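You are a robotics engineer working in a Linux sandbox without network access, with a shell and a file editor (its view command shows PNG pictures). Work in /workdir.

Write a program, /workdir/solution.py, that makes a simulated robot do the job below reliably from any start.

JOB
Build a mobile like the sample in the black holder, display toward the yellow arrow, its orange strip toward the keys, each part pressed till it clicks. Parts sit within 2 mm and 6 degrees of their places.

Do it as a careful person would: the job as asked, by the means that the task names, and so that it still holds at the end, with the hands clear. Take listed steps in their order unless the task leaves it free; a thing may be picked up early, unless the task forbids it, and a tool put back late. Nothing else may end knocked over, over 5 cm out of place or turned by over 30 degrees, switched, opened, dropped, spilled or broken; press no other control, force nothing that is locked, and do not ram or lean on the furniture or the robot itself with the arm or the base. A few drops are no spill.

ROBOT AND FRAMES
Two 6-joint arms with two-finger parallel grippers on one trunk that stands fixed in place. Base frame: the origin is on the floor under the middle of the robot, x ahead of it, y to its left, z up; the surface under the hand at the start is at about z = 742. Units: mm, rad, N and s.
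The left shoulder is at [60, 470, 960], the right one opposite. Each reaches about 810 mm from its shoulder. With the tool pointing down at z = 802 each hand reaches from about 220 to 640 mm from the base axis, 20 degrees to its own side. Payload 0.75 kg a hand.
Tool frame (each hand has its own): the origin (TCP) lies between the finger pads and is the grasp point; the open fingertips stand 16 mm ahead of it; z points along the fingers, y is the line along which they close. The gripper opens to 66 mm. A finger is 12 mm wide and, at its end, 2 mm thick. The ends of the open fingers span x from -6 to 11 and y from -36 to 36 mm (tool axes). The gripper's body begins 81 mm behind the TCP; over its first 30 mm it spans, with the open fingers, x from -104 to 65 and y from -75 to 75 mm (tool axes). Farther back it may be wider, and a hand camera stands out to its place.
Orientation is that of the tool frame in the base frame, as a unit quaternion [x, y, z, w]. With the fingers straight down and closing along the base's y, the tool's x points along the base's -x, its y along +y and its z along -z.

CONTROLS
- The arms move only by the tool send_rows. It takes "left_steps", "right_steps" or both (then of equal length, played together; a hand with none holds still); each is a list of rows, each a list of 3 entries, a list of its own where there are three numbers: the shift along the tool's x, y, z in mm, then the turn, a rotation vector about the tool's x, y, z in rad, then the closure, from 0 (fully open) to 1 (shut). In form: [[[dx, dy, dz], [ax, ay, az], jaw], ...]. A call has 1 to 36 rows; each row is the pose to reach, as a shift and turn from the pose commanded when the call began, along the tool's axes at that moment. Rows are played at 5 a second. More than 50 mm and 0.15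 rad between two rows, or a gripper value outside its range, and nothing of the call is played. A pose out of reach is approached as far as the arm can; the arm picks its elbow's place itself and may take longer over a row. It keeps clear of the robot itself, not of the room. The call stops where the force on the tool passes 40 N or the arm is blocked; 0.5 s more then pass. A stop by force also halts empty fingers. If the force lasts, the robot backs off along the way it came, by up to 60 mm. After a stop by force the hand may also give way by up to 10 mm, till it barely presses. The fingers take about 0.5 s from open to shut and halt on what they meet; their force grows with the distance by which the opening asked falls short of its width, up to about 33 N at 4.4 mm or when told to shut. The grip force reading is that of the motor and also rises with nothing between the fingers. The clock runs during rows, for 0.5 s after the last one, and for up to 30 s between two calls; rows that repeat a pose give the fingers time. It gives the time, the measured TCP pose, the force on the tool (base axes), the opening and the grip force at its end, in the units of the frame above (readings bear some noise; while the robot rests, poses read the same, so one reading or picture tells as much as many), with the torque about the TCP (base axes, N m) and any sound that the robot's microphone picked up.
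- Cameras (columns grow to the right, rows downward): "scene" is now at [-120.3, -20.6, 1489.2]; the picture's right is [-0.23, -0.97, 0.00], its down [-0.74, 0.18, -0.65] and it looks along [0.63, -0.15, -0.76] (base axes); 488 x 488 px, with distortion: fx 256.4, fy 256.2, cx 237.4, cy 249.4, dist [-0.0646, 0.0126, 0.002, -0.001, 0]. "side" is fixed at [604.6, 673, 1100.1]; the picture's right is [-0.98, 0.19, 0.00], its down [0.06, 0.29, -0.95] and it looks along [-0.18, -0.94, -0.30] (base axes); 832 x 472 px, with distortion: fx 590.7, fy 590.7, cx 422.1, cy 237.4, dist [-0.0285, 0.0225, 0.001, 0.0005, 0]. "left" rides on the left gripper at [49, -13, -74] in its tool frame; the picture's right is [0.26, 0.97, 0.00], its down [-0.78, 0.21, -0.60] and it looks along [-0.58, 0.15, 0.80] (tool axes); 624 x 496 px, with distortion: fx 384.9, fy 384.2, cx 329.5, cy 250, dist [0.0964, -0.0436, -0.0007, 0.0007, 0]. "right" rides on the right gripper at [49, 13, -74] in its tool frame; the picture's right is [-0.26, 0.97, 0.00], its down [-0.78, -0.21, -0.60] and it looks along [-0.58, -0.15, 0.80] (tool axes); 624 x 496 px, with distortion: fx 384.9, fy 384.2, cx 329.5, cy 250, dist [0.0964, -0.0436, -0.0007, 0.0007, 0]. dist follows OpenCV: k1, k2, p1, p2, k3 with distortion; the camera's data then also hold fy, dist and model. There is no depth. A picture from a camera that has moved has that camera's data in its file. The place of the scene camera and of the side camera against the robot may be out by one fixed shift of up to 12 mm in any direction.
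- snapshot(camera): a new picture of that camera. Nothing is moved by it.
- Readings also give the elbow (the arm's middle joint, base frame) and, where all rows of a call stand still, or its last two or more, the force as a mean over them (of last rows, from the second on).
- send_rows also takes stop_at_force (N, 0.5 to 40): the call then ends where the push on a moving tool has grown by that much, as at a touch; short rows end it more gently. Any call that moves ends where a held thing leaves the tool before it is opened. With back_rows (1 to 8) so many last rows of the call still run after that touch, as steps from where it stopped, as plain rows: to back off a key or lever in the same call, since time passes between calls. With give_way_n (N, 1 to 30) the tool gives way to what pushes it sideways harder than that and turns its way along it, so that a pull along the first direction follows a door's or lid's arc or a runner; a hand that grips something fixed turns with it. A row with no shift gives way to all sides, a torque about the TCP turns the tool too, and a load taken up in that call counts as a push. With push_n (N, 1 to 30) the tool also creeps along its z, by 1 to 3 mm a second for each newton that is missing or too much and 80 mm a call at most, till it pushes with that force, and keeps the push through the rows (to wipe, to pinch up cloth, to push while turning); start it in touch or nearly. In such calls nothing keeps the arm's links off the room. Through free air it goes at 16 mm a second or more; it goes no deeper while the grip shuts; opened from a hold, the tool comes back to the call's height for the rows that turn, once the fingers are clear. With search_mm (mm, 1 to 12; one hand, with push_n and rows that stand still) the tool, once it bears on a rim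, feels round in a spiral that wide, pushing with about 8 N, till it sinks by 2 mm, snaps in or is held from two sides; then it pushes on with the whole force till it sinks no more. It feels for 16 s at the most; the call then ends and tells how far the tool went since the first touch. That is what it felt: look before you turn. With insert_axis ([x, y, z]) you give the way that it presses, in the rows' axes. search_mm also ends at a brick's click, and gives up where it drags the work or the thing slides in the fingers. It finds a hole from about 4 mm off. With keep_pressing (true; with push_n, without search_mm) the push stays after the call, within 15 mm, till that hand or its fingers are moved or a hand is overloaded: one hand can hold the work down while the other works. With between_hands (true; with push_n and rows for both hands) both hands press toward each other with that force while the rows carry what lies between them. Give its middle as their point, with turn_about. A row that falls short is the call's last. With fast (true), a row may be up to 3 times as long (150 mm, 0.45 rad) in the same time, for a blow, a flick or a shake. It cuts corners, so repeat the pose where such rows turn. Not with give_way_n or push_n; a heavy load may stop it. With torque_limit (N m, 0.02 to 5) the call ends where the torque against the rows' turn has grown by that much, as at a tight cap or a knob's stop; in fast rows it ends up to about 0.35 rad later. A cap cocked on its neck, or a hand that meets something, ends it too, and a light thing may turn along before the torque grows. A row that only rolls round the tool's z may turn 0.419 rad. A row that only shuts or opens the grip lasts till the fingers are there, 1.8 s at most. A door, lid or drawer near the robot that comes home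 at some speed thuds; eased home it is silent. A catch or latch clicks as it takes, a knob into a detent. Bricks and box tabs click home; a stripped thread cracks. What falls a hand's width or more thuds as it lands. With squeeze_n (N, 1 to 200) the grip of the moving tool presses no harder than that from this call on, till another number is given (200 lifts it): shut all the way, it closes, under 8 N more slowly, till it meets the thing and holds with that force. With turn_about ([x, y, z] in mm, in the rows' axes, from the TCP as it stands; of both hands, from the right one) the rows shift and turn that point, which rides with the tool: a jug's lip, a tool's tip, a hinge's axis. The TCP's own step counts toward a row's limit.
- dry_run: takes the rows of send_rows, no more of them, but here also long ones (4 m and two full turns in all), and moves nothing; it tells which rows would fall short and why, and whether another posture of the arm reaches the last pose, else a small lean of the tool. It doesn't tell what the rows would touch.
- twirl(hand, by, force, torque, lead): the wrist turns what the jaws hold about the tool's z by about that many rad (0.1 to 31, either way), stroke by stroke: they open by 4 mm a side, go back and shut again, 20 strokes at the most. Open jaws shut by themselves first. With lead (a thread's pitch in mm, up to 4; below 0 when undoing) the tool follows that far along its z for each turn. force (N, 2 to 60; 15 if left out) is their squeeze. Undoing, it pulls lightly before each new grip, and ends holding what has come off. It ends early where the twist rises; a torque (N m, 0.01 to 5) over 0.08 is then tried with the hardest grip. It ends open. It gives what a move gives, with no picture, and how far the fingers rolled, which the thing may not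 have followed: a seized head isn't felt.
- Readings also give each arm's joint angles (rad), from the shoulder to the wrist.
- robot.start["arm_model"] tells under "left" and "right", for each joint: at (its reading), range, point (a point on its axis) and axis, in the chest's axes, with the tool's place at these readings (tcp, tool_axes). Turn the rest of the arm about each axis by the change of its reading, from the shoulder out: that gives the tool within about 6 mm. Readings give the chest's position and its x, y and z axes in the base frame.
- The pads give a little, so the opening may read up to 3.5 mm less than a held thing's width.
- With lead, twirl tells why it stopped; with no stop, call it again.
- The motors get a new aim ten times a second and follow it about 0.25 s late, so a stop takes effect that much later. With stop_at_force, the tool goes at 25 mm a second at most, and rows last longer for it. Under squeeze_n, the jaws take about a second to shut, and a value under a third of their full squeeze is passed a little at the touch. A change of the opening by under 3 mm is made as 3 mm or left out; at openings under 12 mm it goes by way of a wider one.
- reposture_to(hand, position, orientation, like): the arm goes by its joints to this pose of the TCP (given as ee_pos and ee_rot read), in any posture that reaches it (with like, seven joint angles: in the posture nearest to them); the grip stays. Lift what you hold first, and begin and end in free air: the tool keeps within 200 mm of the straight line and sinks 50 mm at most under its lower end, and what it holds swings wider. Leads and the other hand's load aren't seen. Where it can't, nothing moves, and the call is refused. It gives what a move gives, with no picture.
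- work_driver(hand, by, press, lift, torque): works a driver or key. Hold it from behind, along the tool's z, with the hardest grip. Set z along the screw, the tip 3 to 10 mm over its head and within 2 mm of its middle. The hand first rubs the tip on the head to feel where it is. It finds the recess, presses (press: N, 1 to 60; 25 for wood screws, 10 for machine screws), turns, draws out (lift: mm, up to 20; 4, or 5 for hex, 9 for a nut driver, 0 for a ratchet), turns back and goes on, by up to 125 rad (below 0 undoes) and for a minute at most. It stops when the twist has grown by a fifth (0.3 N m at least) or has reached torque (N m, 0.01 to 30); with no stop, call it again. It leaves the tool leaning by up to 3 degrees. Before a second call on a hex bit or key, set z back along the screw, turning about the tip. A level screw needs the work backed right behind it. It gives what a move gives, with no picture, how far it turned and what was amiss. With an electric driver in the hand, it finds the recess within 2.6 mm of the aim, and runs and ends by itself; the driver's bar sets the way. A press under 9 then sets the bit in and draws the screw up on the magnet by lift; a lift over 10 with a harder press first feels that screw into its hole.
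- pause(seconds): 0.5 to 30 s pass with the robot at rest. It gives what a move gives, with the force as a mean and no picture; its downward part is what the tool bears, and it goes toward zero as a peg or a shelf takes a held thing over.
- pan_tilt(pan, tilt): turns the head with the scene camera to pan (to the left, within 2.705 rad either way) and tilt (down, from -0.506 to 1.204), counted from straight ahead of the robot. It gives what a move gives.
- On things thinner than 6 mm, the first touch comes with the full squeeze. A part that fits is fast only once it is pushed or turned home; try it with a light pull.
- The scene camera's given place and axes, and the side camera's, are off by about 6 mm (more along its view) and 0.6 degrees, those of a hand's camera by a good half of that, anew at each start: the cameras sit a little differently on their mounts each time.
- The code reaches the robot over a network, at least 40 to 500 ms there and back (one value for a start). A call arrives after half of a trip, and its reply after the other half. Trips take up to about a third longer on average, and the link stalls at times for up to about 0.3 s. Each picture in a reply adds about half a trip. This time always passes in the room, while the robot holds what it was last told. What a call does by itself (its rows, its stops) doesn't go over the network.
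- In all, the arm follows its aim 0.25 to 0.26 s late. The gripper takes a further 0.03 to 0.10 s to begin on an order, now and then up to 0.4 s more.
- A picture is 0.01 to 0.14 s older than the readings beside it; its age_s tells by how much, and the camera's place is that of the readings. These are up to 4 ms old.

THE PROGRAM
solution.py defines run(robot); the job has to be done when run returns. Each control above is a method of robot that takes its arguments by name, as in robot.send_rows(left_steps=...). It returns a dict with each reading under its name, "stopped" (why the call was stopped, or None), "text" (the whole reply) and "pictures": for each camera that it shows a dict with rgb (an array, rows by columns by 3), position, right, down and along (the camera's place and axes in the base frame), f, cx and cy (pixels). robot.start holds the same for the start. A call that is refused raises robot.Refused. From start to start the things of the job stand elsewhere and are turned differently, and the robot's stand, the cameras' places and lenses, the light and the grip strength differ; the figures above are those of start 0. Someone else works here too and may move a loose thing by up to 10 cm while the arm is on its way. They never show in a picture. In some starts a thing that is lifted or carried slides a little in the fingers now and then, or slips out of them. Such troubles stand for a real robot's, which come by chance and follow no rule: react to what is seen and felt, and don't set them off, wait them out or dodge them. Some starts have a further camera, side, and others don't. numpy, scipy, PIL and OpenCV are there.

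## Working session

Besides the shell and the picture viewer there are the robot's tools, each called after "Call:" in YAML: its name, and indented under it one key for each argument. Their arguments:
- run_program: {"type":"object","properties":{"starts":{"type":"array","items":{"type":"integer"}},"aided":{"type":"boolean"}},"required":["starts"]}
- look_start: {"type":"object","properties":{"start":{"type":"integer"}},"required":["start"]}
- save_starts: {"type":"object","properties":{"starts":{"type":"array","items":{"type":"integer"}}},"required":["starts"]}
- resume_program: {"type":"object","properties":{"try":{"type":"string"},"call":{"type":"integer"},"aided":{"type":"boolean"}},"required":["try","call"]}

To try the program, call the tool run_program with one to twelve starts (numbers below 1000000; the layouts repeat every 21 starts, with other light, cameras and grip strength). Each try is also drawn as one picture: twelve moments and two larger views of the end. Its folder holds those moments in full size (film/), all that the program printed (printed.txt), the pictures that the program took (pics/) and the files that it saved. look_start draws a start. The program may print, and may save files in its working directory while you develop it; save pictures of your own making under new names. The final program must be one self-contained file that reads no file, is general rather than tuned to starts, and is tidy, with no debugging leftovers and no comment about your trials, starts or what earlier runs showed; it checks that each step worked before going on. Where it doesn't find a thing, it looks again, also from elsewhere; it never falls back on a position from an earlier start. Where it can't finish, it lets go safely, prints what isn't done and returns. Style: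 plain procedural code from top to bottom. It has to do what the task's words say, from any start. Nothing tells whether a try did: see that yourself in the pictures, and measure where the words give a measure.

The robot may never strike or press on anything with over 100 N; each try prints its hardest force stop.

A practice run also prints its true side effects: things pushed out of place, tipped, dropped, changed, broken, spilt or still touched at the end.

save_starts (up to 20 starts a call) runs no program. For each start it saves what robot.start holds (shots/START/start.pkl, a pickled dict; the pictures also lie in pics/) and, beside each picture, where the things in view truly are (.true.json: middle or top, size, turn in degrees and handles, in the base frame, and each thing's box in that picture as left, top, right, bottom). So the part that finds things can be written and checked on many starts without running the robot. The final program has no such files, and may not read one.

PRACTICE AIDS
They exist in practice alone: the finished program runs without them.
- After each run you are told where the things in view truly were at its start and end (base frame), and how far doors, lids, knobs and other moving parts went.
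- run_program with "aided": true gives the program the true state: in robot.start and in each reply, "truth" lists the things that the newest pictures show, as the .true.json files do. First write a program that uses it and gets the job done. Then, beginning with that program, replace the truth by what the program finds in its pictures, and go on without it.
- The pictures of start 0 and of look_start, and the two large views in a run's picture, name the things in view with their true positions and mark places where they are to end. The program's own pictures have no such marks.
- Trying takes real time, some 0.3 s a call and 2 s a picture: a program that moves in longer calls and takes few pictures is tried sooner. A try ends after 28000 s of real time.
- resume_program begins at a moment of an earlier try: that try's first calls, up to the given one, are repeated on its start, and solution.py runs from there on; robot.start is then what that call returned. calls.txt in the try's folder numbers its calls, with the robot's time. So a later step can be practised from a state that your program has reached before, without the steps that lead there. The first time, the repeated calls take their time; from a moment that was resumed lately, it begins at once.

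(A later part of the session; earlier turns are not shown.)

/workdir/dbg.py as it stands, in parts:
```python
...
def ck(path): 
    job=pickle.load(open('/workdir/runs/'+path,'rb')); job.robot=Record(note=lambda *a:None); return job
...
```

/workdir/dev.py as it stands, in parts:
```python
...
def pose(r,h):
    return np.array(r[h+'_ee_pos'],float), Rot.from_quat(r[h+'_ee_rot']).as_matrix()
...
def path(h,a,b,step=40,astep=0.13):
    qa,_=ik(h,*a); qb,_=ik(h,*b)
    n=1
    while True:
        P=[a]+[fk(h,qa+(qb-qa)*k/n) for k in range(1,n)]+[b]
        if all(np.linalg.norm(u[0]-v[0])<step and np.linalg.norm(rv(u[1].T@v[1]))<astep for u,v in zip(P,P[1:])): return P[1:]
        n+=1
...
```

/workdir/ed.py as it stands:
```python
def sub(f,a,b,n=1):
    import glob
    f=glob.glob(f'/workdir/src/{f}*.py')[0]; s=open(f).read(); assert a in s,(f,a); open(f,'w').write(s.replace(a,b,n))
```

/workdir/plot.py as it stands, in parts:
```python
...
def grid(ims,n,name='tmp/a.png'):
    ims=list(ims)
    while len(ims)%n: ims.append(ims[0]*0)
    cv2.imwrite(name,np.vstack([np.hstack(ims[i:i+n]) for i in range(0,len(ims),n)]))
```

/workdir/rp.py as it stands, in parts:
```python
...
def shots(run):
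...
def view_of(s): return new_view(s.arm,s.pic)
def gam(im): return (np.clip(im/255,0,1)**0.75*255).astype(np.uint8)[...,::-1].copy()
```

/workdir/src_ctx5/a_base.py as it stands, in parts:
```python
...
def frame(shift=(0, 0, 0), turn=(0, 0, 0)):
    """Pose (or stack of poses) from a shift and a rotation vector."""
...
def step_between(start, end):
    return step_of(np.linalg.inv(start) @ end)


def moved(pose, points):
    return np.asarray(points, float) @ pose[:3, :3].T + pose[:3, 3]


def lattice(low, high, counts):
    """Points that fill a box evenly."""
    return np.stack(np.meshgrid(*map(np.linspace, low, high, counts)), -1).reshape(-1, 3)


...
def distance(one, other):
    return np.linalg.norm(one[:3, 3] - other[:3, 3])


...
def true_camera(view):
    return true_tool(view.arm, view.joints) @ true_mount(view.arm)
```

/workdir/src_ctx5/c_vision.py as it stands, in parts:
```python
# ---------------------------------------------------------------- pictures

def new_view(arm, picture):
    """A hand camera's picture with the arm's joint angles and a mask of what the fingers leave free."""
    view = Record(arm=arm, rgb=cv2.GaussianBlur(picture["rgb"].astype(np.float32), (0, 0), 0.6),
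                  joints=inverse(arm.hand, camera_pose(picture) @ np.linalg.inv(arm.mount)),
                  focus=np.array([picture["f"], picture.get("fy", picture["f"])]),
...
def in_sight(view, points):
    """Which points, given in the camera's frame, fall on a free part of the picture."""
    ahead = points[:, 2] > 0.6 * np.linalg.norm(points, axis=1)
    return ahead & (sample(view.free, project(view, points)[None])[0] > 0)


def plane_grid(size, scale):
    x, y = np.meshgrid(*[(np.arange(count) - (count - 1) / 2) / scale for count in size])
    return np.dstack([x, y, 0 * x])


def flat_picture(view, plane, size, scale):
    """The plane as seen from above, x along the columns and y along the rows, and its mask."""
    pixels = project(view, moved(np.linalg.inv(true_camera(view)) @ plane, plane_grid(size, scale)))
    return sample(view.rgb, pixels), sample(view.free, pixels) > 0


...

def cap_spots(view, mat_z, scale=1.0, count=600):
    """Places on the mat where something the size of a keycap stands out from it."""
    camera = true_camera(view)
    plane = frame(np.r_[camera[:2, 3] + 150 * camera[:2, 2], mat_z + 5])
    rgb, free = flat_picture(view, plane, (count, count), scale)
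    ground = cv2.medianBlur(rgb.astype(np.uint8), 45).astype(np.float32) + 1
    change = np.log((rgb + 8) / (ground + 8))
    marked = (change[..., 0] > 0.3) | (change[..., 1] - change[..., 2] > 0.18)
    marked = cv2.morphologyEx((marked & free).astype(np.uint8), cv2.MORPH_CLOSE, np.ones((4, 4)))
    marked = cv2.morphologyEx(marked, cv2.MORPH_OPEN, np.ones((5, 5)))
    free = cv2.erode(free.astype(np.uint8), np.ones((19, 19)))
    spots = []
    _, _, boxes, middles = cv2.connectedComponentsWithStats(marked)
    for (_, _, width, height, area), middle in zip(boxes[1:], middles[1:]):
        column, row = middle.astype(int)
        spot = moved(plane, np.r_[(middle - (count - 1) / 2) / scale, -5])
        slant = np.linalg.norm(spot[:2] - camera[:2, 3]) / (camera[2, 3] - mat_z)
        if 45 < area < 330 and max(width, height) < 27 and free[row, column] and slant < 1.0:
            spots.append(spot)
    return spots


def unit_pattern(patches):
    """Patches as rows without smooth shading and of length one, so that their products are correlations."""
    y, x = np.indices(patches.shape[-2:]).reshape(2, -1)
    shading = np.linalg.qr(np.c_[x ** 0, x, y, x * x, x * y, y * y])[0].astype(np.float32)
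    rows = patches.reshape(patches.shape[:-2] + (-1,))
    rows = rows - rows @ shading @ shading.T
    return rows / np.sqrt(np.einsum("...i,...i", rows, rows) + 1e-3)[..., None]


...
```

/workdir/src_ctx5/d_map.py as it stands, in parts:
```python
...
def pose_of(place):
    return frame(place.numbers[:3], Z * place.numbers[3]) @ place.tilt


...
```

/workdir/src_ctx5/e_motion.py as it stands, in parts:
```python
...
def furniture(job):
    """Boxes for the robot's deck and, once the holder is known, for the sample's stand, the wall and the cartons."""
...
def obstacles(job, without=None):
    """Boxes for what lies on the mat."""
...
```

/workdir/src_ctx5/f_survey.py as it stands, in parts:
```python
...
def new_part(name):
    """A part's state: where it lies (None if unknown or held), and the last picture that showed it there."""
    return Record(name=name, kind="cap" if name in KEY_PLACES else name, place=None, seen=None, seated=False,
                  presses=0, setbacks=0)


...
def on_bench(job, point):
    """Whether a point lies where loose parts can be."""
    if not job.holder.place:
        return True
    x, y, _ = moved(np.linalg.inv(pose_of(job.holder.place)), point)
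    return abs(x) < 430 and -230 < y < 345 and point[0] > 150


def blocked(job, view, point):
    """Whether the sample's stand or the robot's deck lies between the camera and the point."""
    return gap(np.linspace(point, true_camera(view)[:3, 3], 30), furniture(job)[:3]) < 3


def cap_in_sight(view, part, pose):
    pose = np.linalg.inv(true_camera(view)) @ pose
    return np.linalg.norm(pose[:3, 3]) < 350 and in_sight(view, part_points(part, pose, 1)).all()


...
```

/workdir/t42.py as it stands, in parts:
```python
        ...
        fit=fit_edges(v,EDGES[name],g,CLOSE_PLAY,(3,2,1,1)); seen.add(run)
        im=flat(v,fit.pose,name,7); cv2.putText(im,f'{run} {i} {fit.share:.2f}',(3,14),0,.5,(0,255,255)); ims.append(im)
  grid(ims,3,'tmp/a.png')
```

View /workdir/tmp/a.png

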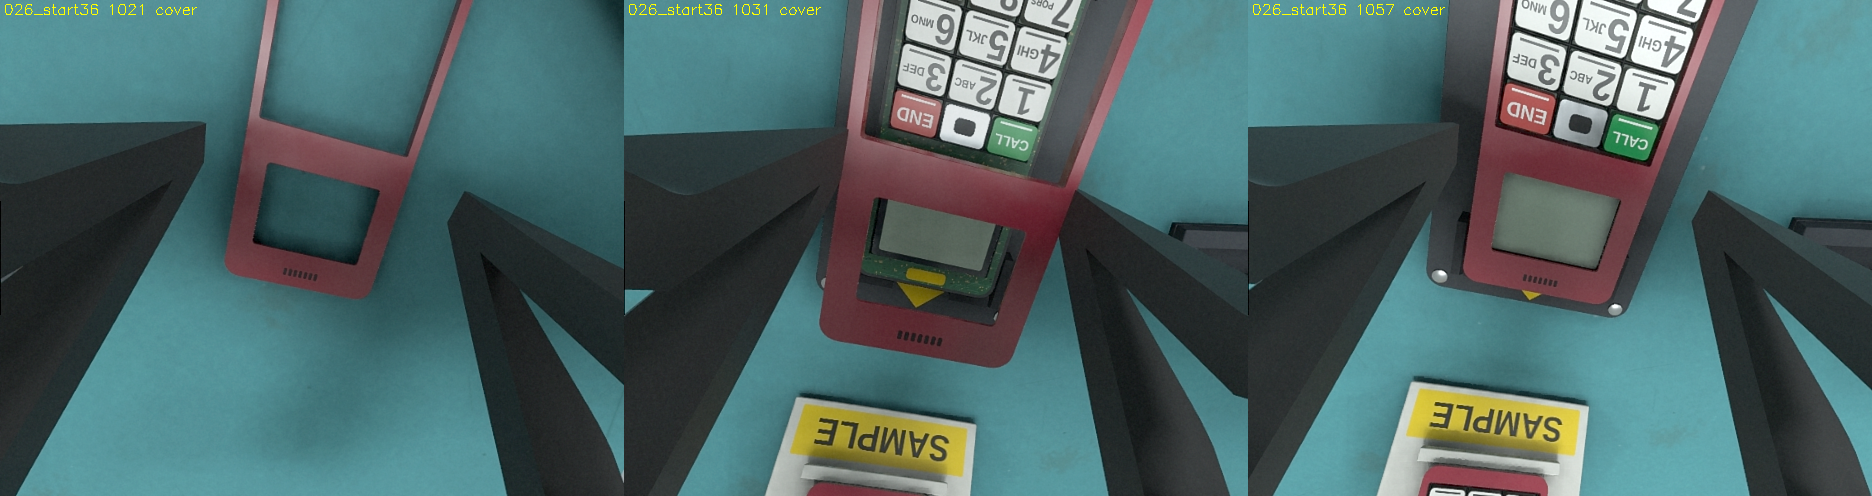

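```bash
cd /workdir && export OPENBLAS_NUM_THREADS=1 && cat > tmp/edit1.py <<'E'
import sys; sys.path.insert(0,'/workdir')
from ed import sub
s=open('/workdir/src/c_vision.py').read()
a=s.index('def cap_spots('); b=s.index('def unit_pattern(')
s=s[:a]+'''def disc(width):
    return cv2.getStructuringElement(cv2.MORPH_ELLIPSE, (width, width))


def patches(marked, plane):
    """Pose, x along the longer side, and sides of each patch in a mask of the plane; specks and gaps don't count."""
    marked = cv2.morphologyEx(marked.astype(np.uint8), cv2.MORPH_CLOSE, disc(7))
    count, labels, boxes, _ = cv2.connectedComponentsWithStats(cv2.morphologyEx(marked, cv2.MORPH_OPEN, disc(9)))
    found = []
    for label in range(1, count):
        corner, (left, top, width, height) = boxes[label, :2], boxes[label, :4]
        middle, sides, angle = cv2.minAreaRect(np.argwhere(labels[top:top + height, left:left + width].T == label))
        shift = (corner + middle - (np.array(marked.shape[::-1]) - 1) / 2) / PATCH_SCALE
        turn = np.radians(angle + 90 * (sides[1] > sides[0]))
        found.append((plane @ frame(np.r_[shift, 0], Z * turn), np.sort(sides) / PATCH_SCALE))
    return found


def cap_spots(view, mat_z, known, count=1100):
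    """Poses on the mat where something the size of a keycap stands out from it and from the known things' corners."""
    camera = true_camera(view)
    plane = frame(np.r_[camera[:2, 3] + 130 * camera[:2, 2], mat_z + 6])
    rgb, free = flat_picture(view, plane, (count, count), PATCH_SCALE)
    ground = cv2.resize(cv2.medianBlur(rgb[::2, ::2].astype(np.uint8), 45), (count, count))
    change = np.log((rgb + 8) / (ground + 9.0))
    marked = (free & ((change[..., 0] > 0.3) | (change[..., 1] - change[..., 2] > 0.18))).astype(np.uint8)
    for corners in known:
        shadow = moved(np.linalg.inv(plane), along_rays(view, corners, mat_z + 6))[:, :2] * PATCH_SCALE + count / 2
        cv2.fillConvexPoly(marked, cv2.convexHull(shadow.astype(np.int32)), 0)
    spots = [(pose @ frame(-6 * Z), sides) for pose, sides in patches(marked, plane)]
    return [pose for pose, sides in spots for offset in [camera[:3, 3] - pose[:3, 3]]
            if 40 < sides.prod() < 420 and sides[1] < 25 and np.hypot(*offset[:2]) < offset[2]
            and in_sight(view, moved(np.linalg.inv(camera) @ pose, lattice((-9, -8, 6), (9, 8, 6), (3, 3, 1)))).all()]


def changes(before, after, plane, size):
    """Poses of the patches in which two pictures from the same place show a rectangle of the plane differently."""
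    counts = np.multiply(size, PATCH_SCALE).astype(int)
    (old, old_free), (new, new_free) = (flat_picture(view, plane, counts, PATCH_SCALE) for view in (before, after))
    old, new = np.log(old + 20), np.log(new + 20)
    new -= np.median(new - old, axis=(0, 1))
    change = np.maximum(new - cv2.dilate(old, disc(5)), cv2.erode(old, disc(5)) - new).max(2)
    change = np.maximum(change, np.maximum(old - cv2.dilate(new, disc(5)), cv2.erode(new, disc(5)) - old).max(2))
    found = patches((change > 0.12) & old_free & new_free, plane)
    return [pose for pose, sides in sorted(found, key=lambda patch: abs(patch[1] - CAP_SIZE[1::-1]).sum())]


'''+s[b:]
s=s.replace('''def plane_grid(size, scale):''','''def along_rays(view, points, level):
    """Where the camera's rays through these points are at this height."""
    eye = true_camera(view)[:3, 3]
    return eye + (points - eye) * (level - eye[2]) / (points[..., 2:] - eye[2])


def plane_grid(size, scale):''')
s=s.replace('''pictures

def new_view''','''pictures

PATCH_SCALE = 2.0


def new_view''')
open('/workdir/src/c_vision.py','w').write(s)
E
python tmp/edit1.py && cat > t63.py <<'E'
# cap spots: recall on known caps, false spots, yaw accuracy
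from rp import *
import glob
def jobof(s,J):
    job=Record(holder=J.holder,parts={},rest=J.rest,mat_z=s.mat_z)
    for name in SEATS:
        p=new_part(name); job.parts[name]=p
        if name in s.places: p.place=Record(numbers=s.places[name],tilt=np.eye(4))
    return job
def corners(part,m=1.0):
    return moved(pose_of(part.place),lattice((-.5,-.5,0),(.5,.5,1),(2,2,2))*(np.add(SIZES[part.kind],2*m)))
if __name__=='__main__':
  for run in sys.argv[1:]:
    J=ck(run+'/ck_last.pkl'); S=shots(run); n=hit=0; E=[]; F=[]; t0=time.time(); nv=0
    for s in S[14:]:
        if s.load is not None or not hasattr(s,'places'): continue
        v=view_of(s); cam=true_camera(v)
        if cam[2,3]<742+150: continue
        job=jobof(s,J); nv+=1
        if nv>45: break
        caps=[p for p in job.parts.values() if p.kind=='cap' and p.place and p.place.numbers[2]<s.mat_z+3]
        known=[corners(p) for p in job.parts.values() if p.place and p not in caps]
        sp=cap_spots(v,s.mat_z,known)
        for p in caps:
            P=pose_of(p.place); o=cam[:3,3]-P[:3,3]
            if cap_in_sight(v,p,P) and np.hypot(*o[:2])<0.95*o[2] and not blocked(job,v,P[:3,3]):
                n+=1; d=[distance(P,q) for q in sp]
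                if d and min(d)<5:
                    hit+=1; e=step_between(P,sp[np.argmin(d)]); E.append([np.hypot(*e[:2]),abs((np.degrees(e[5])+45)%90-45),abs((np.degrees(e[5])+90)%180-90)>45,np.hypot(*o[:2])/o[2]])
        for q in sp:
            if all(distance(q,pose_of(p.place))>8 for p in caps) and on_bench(job,q[:3,3]) and not blocked(job,v,q[:3,3]) and distance(q,cam)<350 and gap(q[:3,3]+Z,obstacles(job)+furniture(job))>0:
                F.append((s.i,np.round(moved(np.linalg.inv(pose_of(J.holder.place)),q[:3,3])[:2]).astype(int).tolist()))
    E=np.array(E); st=E[E[:,3]<0.35]
    print(run,'views',nv,'recall',hit,n,'xy',np.percentile(E[:,0],[50,95,100]),'steep yaw',np.percentile(st[:,1],[50,95,100]),'swap',st[:,2].mean().round(2),'t',round((time.time()-t0)/nv,2),'\n    false',len(F),F[:14])
E
python t63.py 026_start4 026_start20 026_start22 025_start14
```

```text
026_start4 views 46 recall 70 73 xy [0.41 0.9  1.1 ] steep yaw [0.37 1.22 1.81] swap 0.0 t 0.49 
    false 13 [(75, [-143, -228]), (84, [39, 78]), (84, [-1, 72]), (84, [-41, 78]), (86, [-39, 78]), (96, [39, -80]), (410, [61, 19]), (414, [61, 19]), (418, [61, 18]), (425, [61, 18]), (433, [60, 20]), (474, [61, 19]), (482, [61, 19])]
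026_start20 views 30 recall 36 40 xy [0.36 0.85 1.3 ] steep yaw [0.39 0.96 1.11] swap 0.0 t 0.53 
    false 0 []Traceback (most recent call last):
  File "/workdir/t63.py", line 34, in <module>
    print(run,'views',nv,'recall',hit,n,'xy',np.percentile(E[:,0],[50,95,100]),'steep yaw',np.percentile(st[:,1],[50,95,100]),'swap',st[:,2].mean().round(2),'t',round((time.time()-t0)/nv,2),'\n    false',len(F),F[:14])
                                                                                           ~~~~~~~~~~~~~^^^^^^^^^^^^^^^^^^^^^
    return _quantile_unchecked(
        a, q, axis, out, overwrite_input, method, keepdims, weights)
    return _ureduce(a,
                    func=_quantile_ureduce_func,
    ...<5 lines>...
                    overwrite_input=overwrite_input,
                    method=method)
    r = func(a, **kwargs)
    result = _quantile(arr,
                       quantiles=q,
    ...<2 lines>...
                       out=out,
                       weights=wgt)
    slices_having_nans = np.isnan(arr[-1, ...])
                                  ~~~^^^^^^^^^
IndexError: index -1 is out of bounds for axis 0 with size 0
```

```bash
cd /workdir && export OPENBLAS_NUM_THREADS=1 && python - <<'E'
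s=open('t63.py').read()
s=s.replace("S[14:]","S[8:]").replace("gap(q[:3,3]+Z,","gap(q[:3,3]+4*Z,")
s=s.replace("        for q in sp:\n","""                else:
                    ok=in_sight(v,moved(np.linalg.inv(cam)@P,lattice((-9.7,-8.7,6),(9.7,8.7,6),(3,3,1)))).all()
                    if ok: M.append((s.i,p.name,round(np.hypot(*o[:2])/o[2],2))); IM.append(cv2.resize(gam(flat_picture(v,P@frame(Z*6),(100,100),2)[0]),(200,200)))
        for q in sp:\n""").replace("F=[];","F=[]; M=[];").replace("  for run in","  IM=[]\n  for run in")
s=s.replace("st=E[E[:,3]<0.35]","E=E if len(E) else np.zeros((1,4)); st=np.vstack([E[E[:,3]<0.35],np.zeros(4)])").replace("F[:14])","F[:14],'missed',M)")
s+="  if IM: grid(IM,8,'/workdir/tmp/a_'+sys.argv[1]+'.png')\n"
open('t63.py','w').write(s)
E
(python t63.py 026_start4 026_start20 026_start22 026_start18 026_start24 026_start26 026_start27 > tmp/o1.txt 2>&1 &) ; python t63.py 025_start14 026_start28 026_start29 026_start30 026_start31 026_start36 025_start12; sleep 20; cat tmp/o1.txt
```

```text
025_start14 views 46 recall 59 60 xy [0.4  1.4  1.62] steep yaw [0.41 2.05 2.54] swap 0.0 t 0.45 
    false 12 [(47, [-205, 96]), (47, [-223, 95]), (47, [-236, 92]), (47, [-215, 114]), (47, [-228, 111]), (47, [-210, 133]), (47, [-240, 108]), (47, [-219, 130]), (829, [59, -31]), (831, [57, -31]), (843, [61, -34]), (848, [59, -33])] missed []
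026_start28 views 41 recall 59 61 xy [0.37 1.36 1.46] steep yaw [0.52 1.48 1.76] swap 0.0 t 0.31 
    false 1 [(52, [329, -144])] missed [(35, '3', np.float64(0.76))]
026_start29 views 36 recall 49 49 xy [0.36 0.93 1.08] steep yaw [0.71 1.26 1.3 ] swap 0.0 t 0.27 
    false 1 [(40, [46, 114])] missed []
026_start30 views 27 recall 63 66 xy [0.42 1.01 1.45] steep yaw [0.33 1.73 4.17] swap 0.0 t 0.26 
    false 1 [(339, [42, -88])] missed []
026_start31 views 32 recall 72 76 xy [0.36 1.5  1.84] steep yaw [0.53 1.12 1.51] swap 0.0 t 0.32 
    false 0 [] missed [(81, 'call', np.float64(0.71)), (143, 'call', np.float64(0.65))]
026_start36 views 26 recall 37 39 xy [0.34 0.67 0.88] steep yaw [0.36 2.14 2.72] swap 0.0 t 0.35 
    false 0 [] missed []
025_start12 views 28 recall 61 62 xy [0.3  1.26 2.39] steep yaw [0.78 2.23 2.24] swap 0.0 t 0.29 
    false 0 [] missed []
026_start4 views 46 recall 80 82 xy [0.36 0.91 1.47] steep yaw [0.44 1.54 3.52] swap 0.0 t 0.48 
    false 7 [(53, [164, -99]), (75, [-143, -228]), (410, [61, 19]), (414, [61, 19]), (418, [61, 18]), (425, [61, 18]), (433, [60, 20])] missed []
026_start20 views 36 recall 60 64 xy [0.39 1.3  1.77] steep yaw [0.39 0.94 1.11] swap 0.0 t 0.32 
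    false 0 [] missed []
026_start22 views 13 recall 38 40 xy [0.24 0.94 1.36] steep yaw [0.85 1.37 1.48] swap 0.0 t 0.34 
    false 0 [] missed []
026_start18 views 29 recall 53 54 xy [0.39 1.23 2.02] steep yaw [0.43 2.79 3.16] swap 0.0 t 0.28 
    false 0 [] missed []
026_start24 views 31 recall 44 46 xy [0.36 1.17 1.43] steep yaw [0.9  1.37 1.49] swap 0.0 t 0.29 
    false 2 [(47, [45, -196]), (47, [18, -208])] missed []
026_start26 views 42 recall 77 77 xy [0.45 1.04 1.36] steep yaw [0.32 1.42 1.53] swap 0.0 t 0.33 
    false 0 [] missed []
026_start27 views 46 recall 58 59 xy [0.41 1.33 1.81] steep yaw [0.34 1.68 1.99] swap 0.0 t 0.24 
    false 0 [] missed []
```

```bash
cd /workdir && export OPENBLAS_NUM_THREADS=1 && cat > t64.py <<'E'
from t63 import *
IM=[]
for run,i,xy in (('025_start14',47,(-220,110)),('026_start28',52,(329,-144)),('026_start29',40,(46,114)),('026_start30',339,(42,-88)),('026_start4',53,(164,-99)),('026_start4',75,(-143,-228)),('026_start24',47,(30,-200)),('026_start28',35,'3'),('026_start31',81,'call'),('026_start31',143,'call')):
    J=ck(run+'/ck_last.pkl'); s=[s for s in shots(run) if s.i==i][0]; v=view_of(s)
    P=frame(s.places[xy][:3]) if isinstance(xy,str) else pose_of(J.holder.place)@frame((*xy,0))
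    im=gam(flat_picture(v,P@frame(Z*6),(300,300),2)[0]); cv2.putText(im,f'{run} {i}',(3,14),0,.5,(0,255,255)); IM.append(im)
grid(IM,5,'/workdir/tmp/a.png')
E
python t64.py
```

```text
(no output)
```

View /workdir/tmp/a.png

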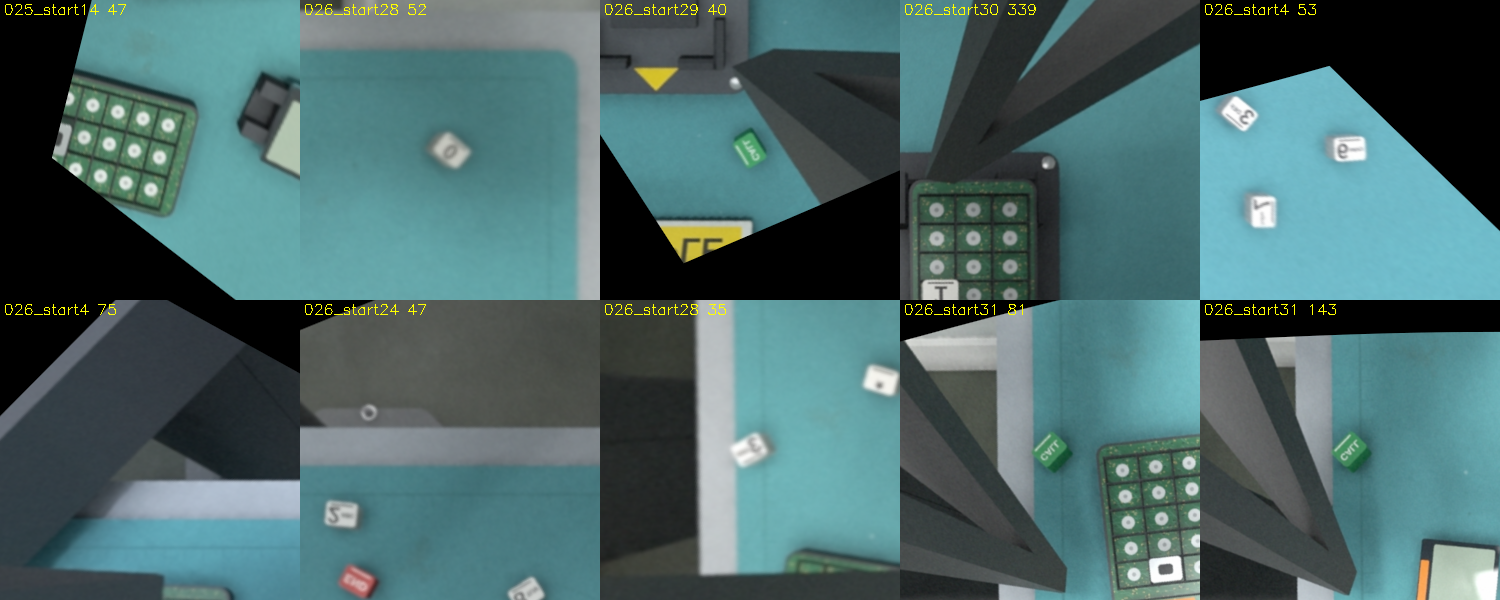

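```bash
cd /workdir && export OPENBLAS_NUM_THREADS=1 && cat > t65.py <<'E'
from rp import *
import glob
IM=[]
for run in ['026_start4','026_start18','026_start20','026_start22','026_start24','026_start26','026_start27','026_start28','026_start29','026_start30','026_start31','026_start36']:
    J=ck(run+'/ck_last.pkl'); H=pose_of(J.holder.place); acc=[]
    for s in shots(run)[:40]:
        if s.load is not None: continue
        s.arm.errors=J.arms[s.hand].errors; v=view_of(s)
        if true_camera(v)[2,3]<900: continue
        rgb,free=flat_picture(v,H@frame((0,40,0)),(1000,600),1)
        g=plane_grid((1000,600),1); ok=free&(np.linalg.norm(moved(H@frame((0,40,0)),g)-true_camera(v)[:3,3],axis=2)<480)
        acc.append(np.where(ok[...,None],rgb,np.nan)[::2,::2])
    import warnings; warnings.simplefilter('ignore')
    m=np.nan_to_num(np.nanmedian(np.array(acc),axis=0)); teal=(m[...,2]>1.3*m[...,0])&(m[...,1]>1.3*m[...,0])&(m[...,1]>70)
    rows=np.nonzero(teal.sum(1)>25)[0]; cols=np.nonzero(teal.sum(0)>25)[0]
    print(run,'y',rows[[0,-1]]*2-299.5+40,'x',cols[[0,-1]]*2-499.5)
    im=gam(m)[::-1].copy(); cv2.putText(im,run,(3,14),0,.5,(0,255,255)); IM.append(im)
grid(IM,4,'/workdir/tmp/a.png')
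E
python t65.py
```

```text
026_start4 y [-193.5  338.5] x [-399.5  402.5]
026_start18 y [-195.5  338.5] x [-399.5  398.5]
026_start20 y [-195.5  338.5] x [-397.5  400.5]
026_start22 y [-193.5  262.5] x [-313.5  398.5]
026_start24 y [-193.5  338.5] x [-399.5  398.5]
026_start26 y [-193.5  338.5] x [-399.5  398.5]
026_start27 y [-195.5  338.5] x [-399.5  400.5]
026_start28 y [-193.5  338.5] x [-399.5  398.5]
026_start29 y [-193.5  338.5] x [-399.5  400.5]
026_start30 y [-193.5  336.5] x [-371.5  370.5]
026_start31 y [-193.5  338.5] x [-353.5  398.5]
026_start36 y [-195.5  338.5] x [-399.5  400.5]
```

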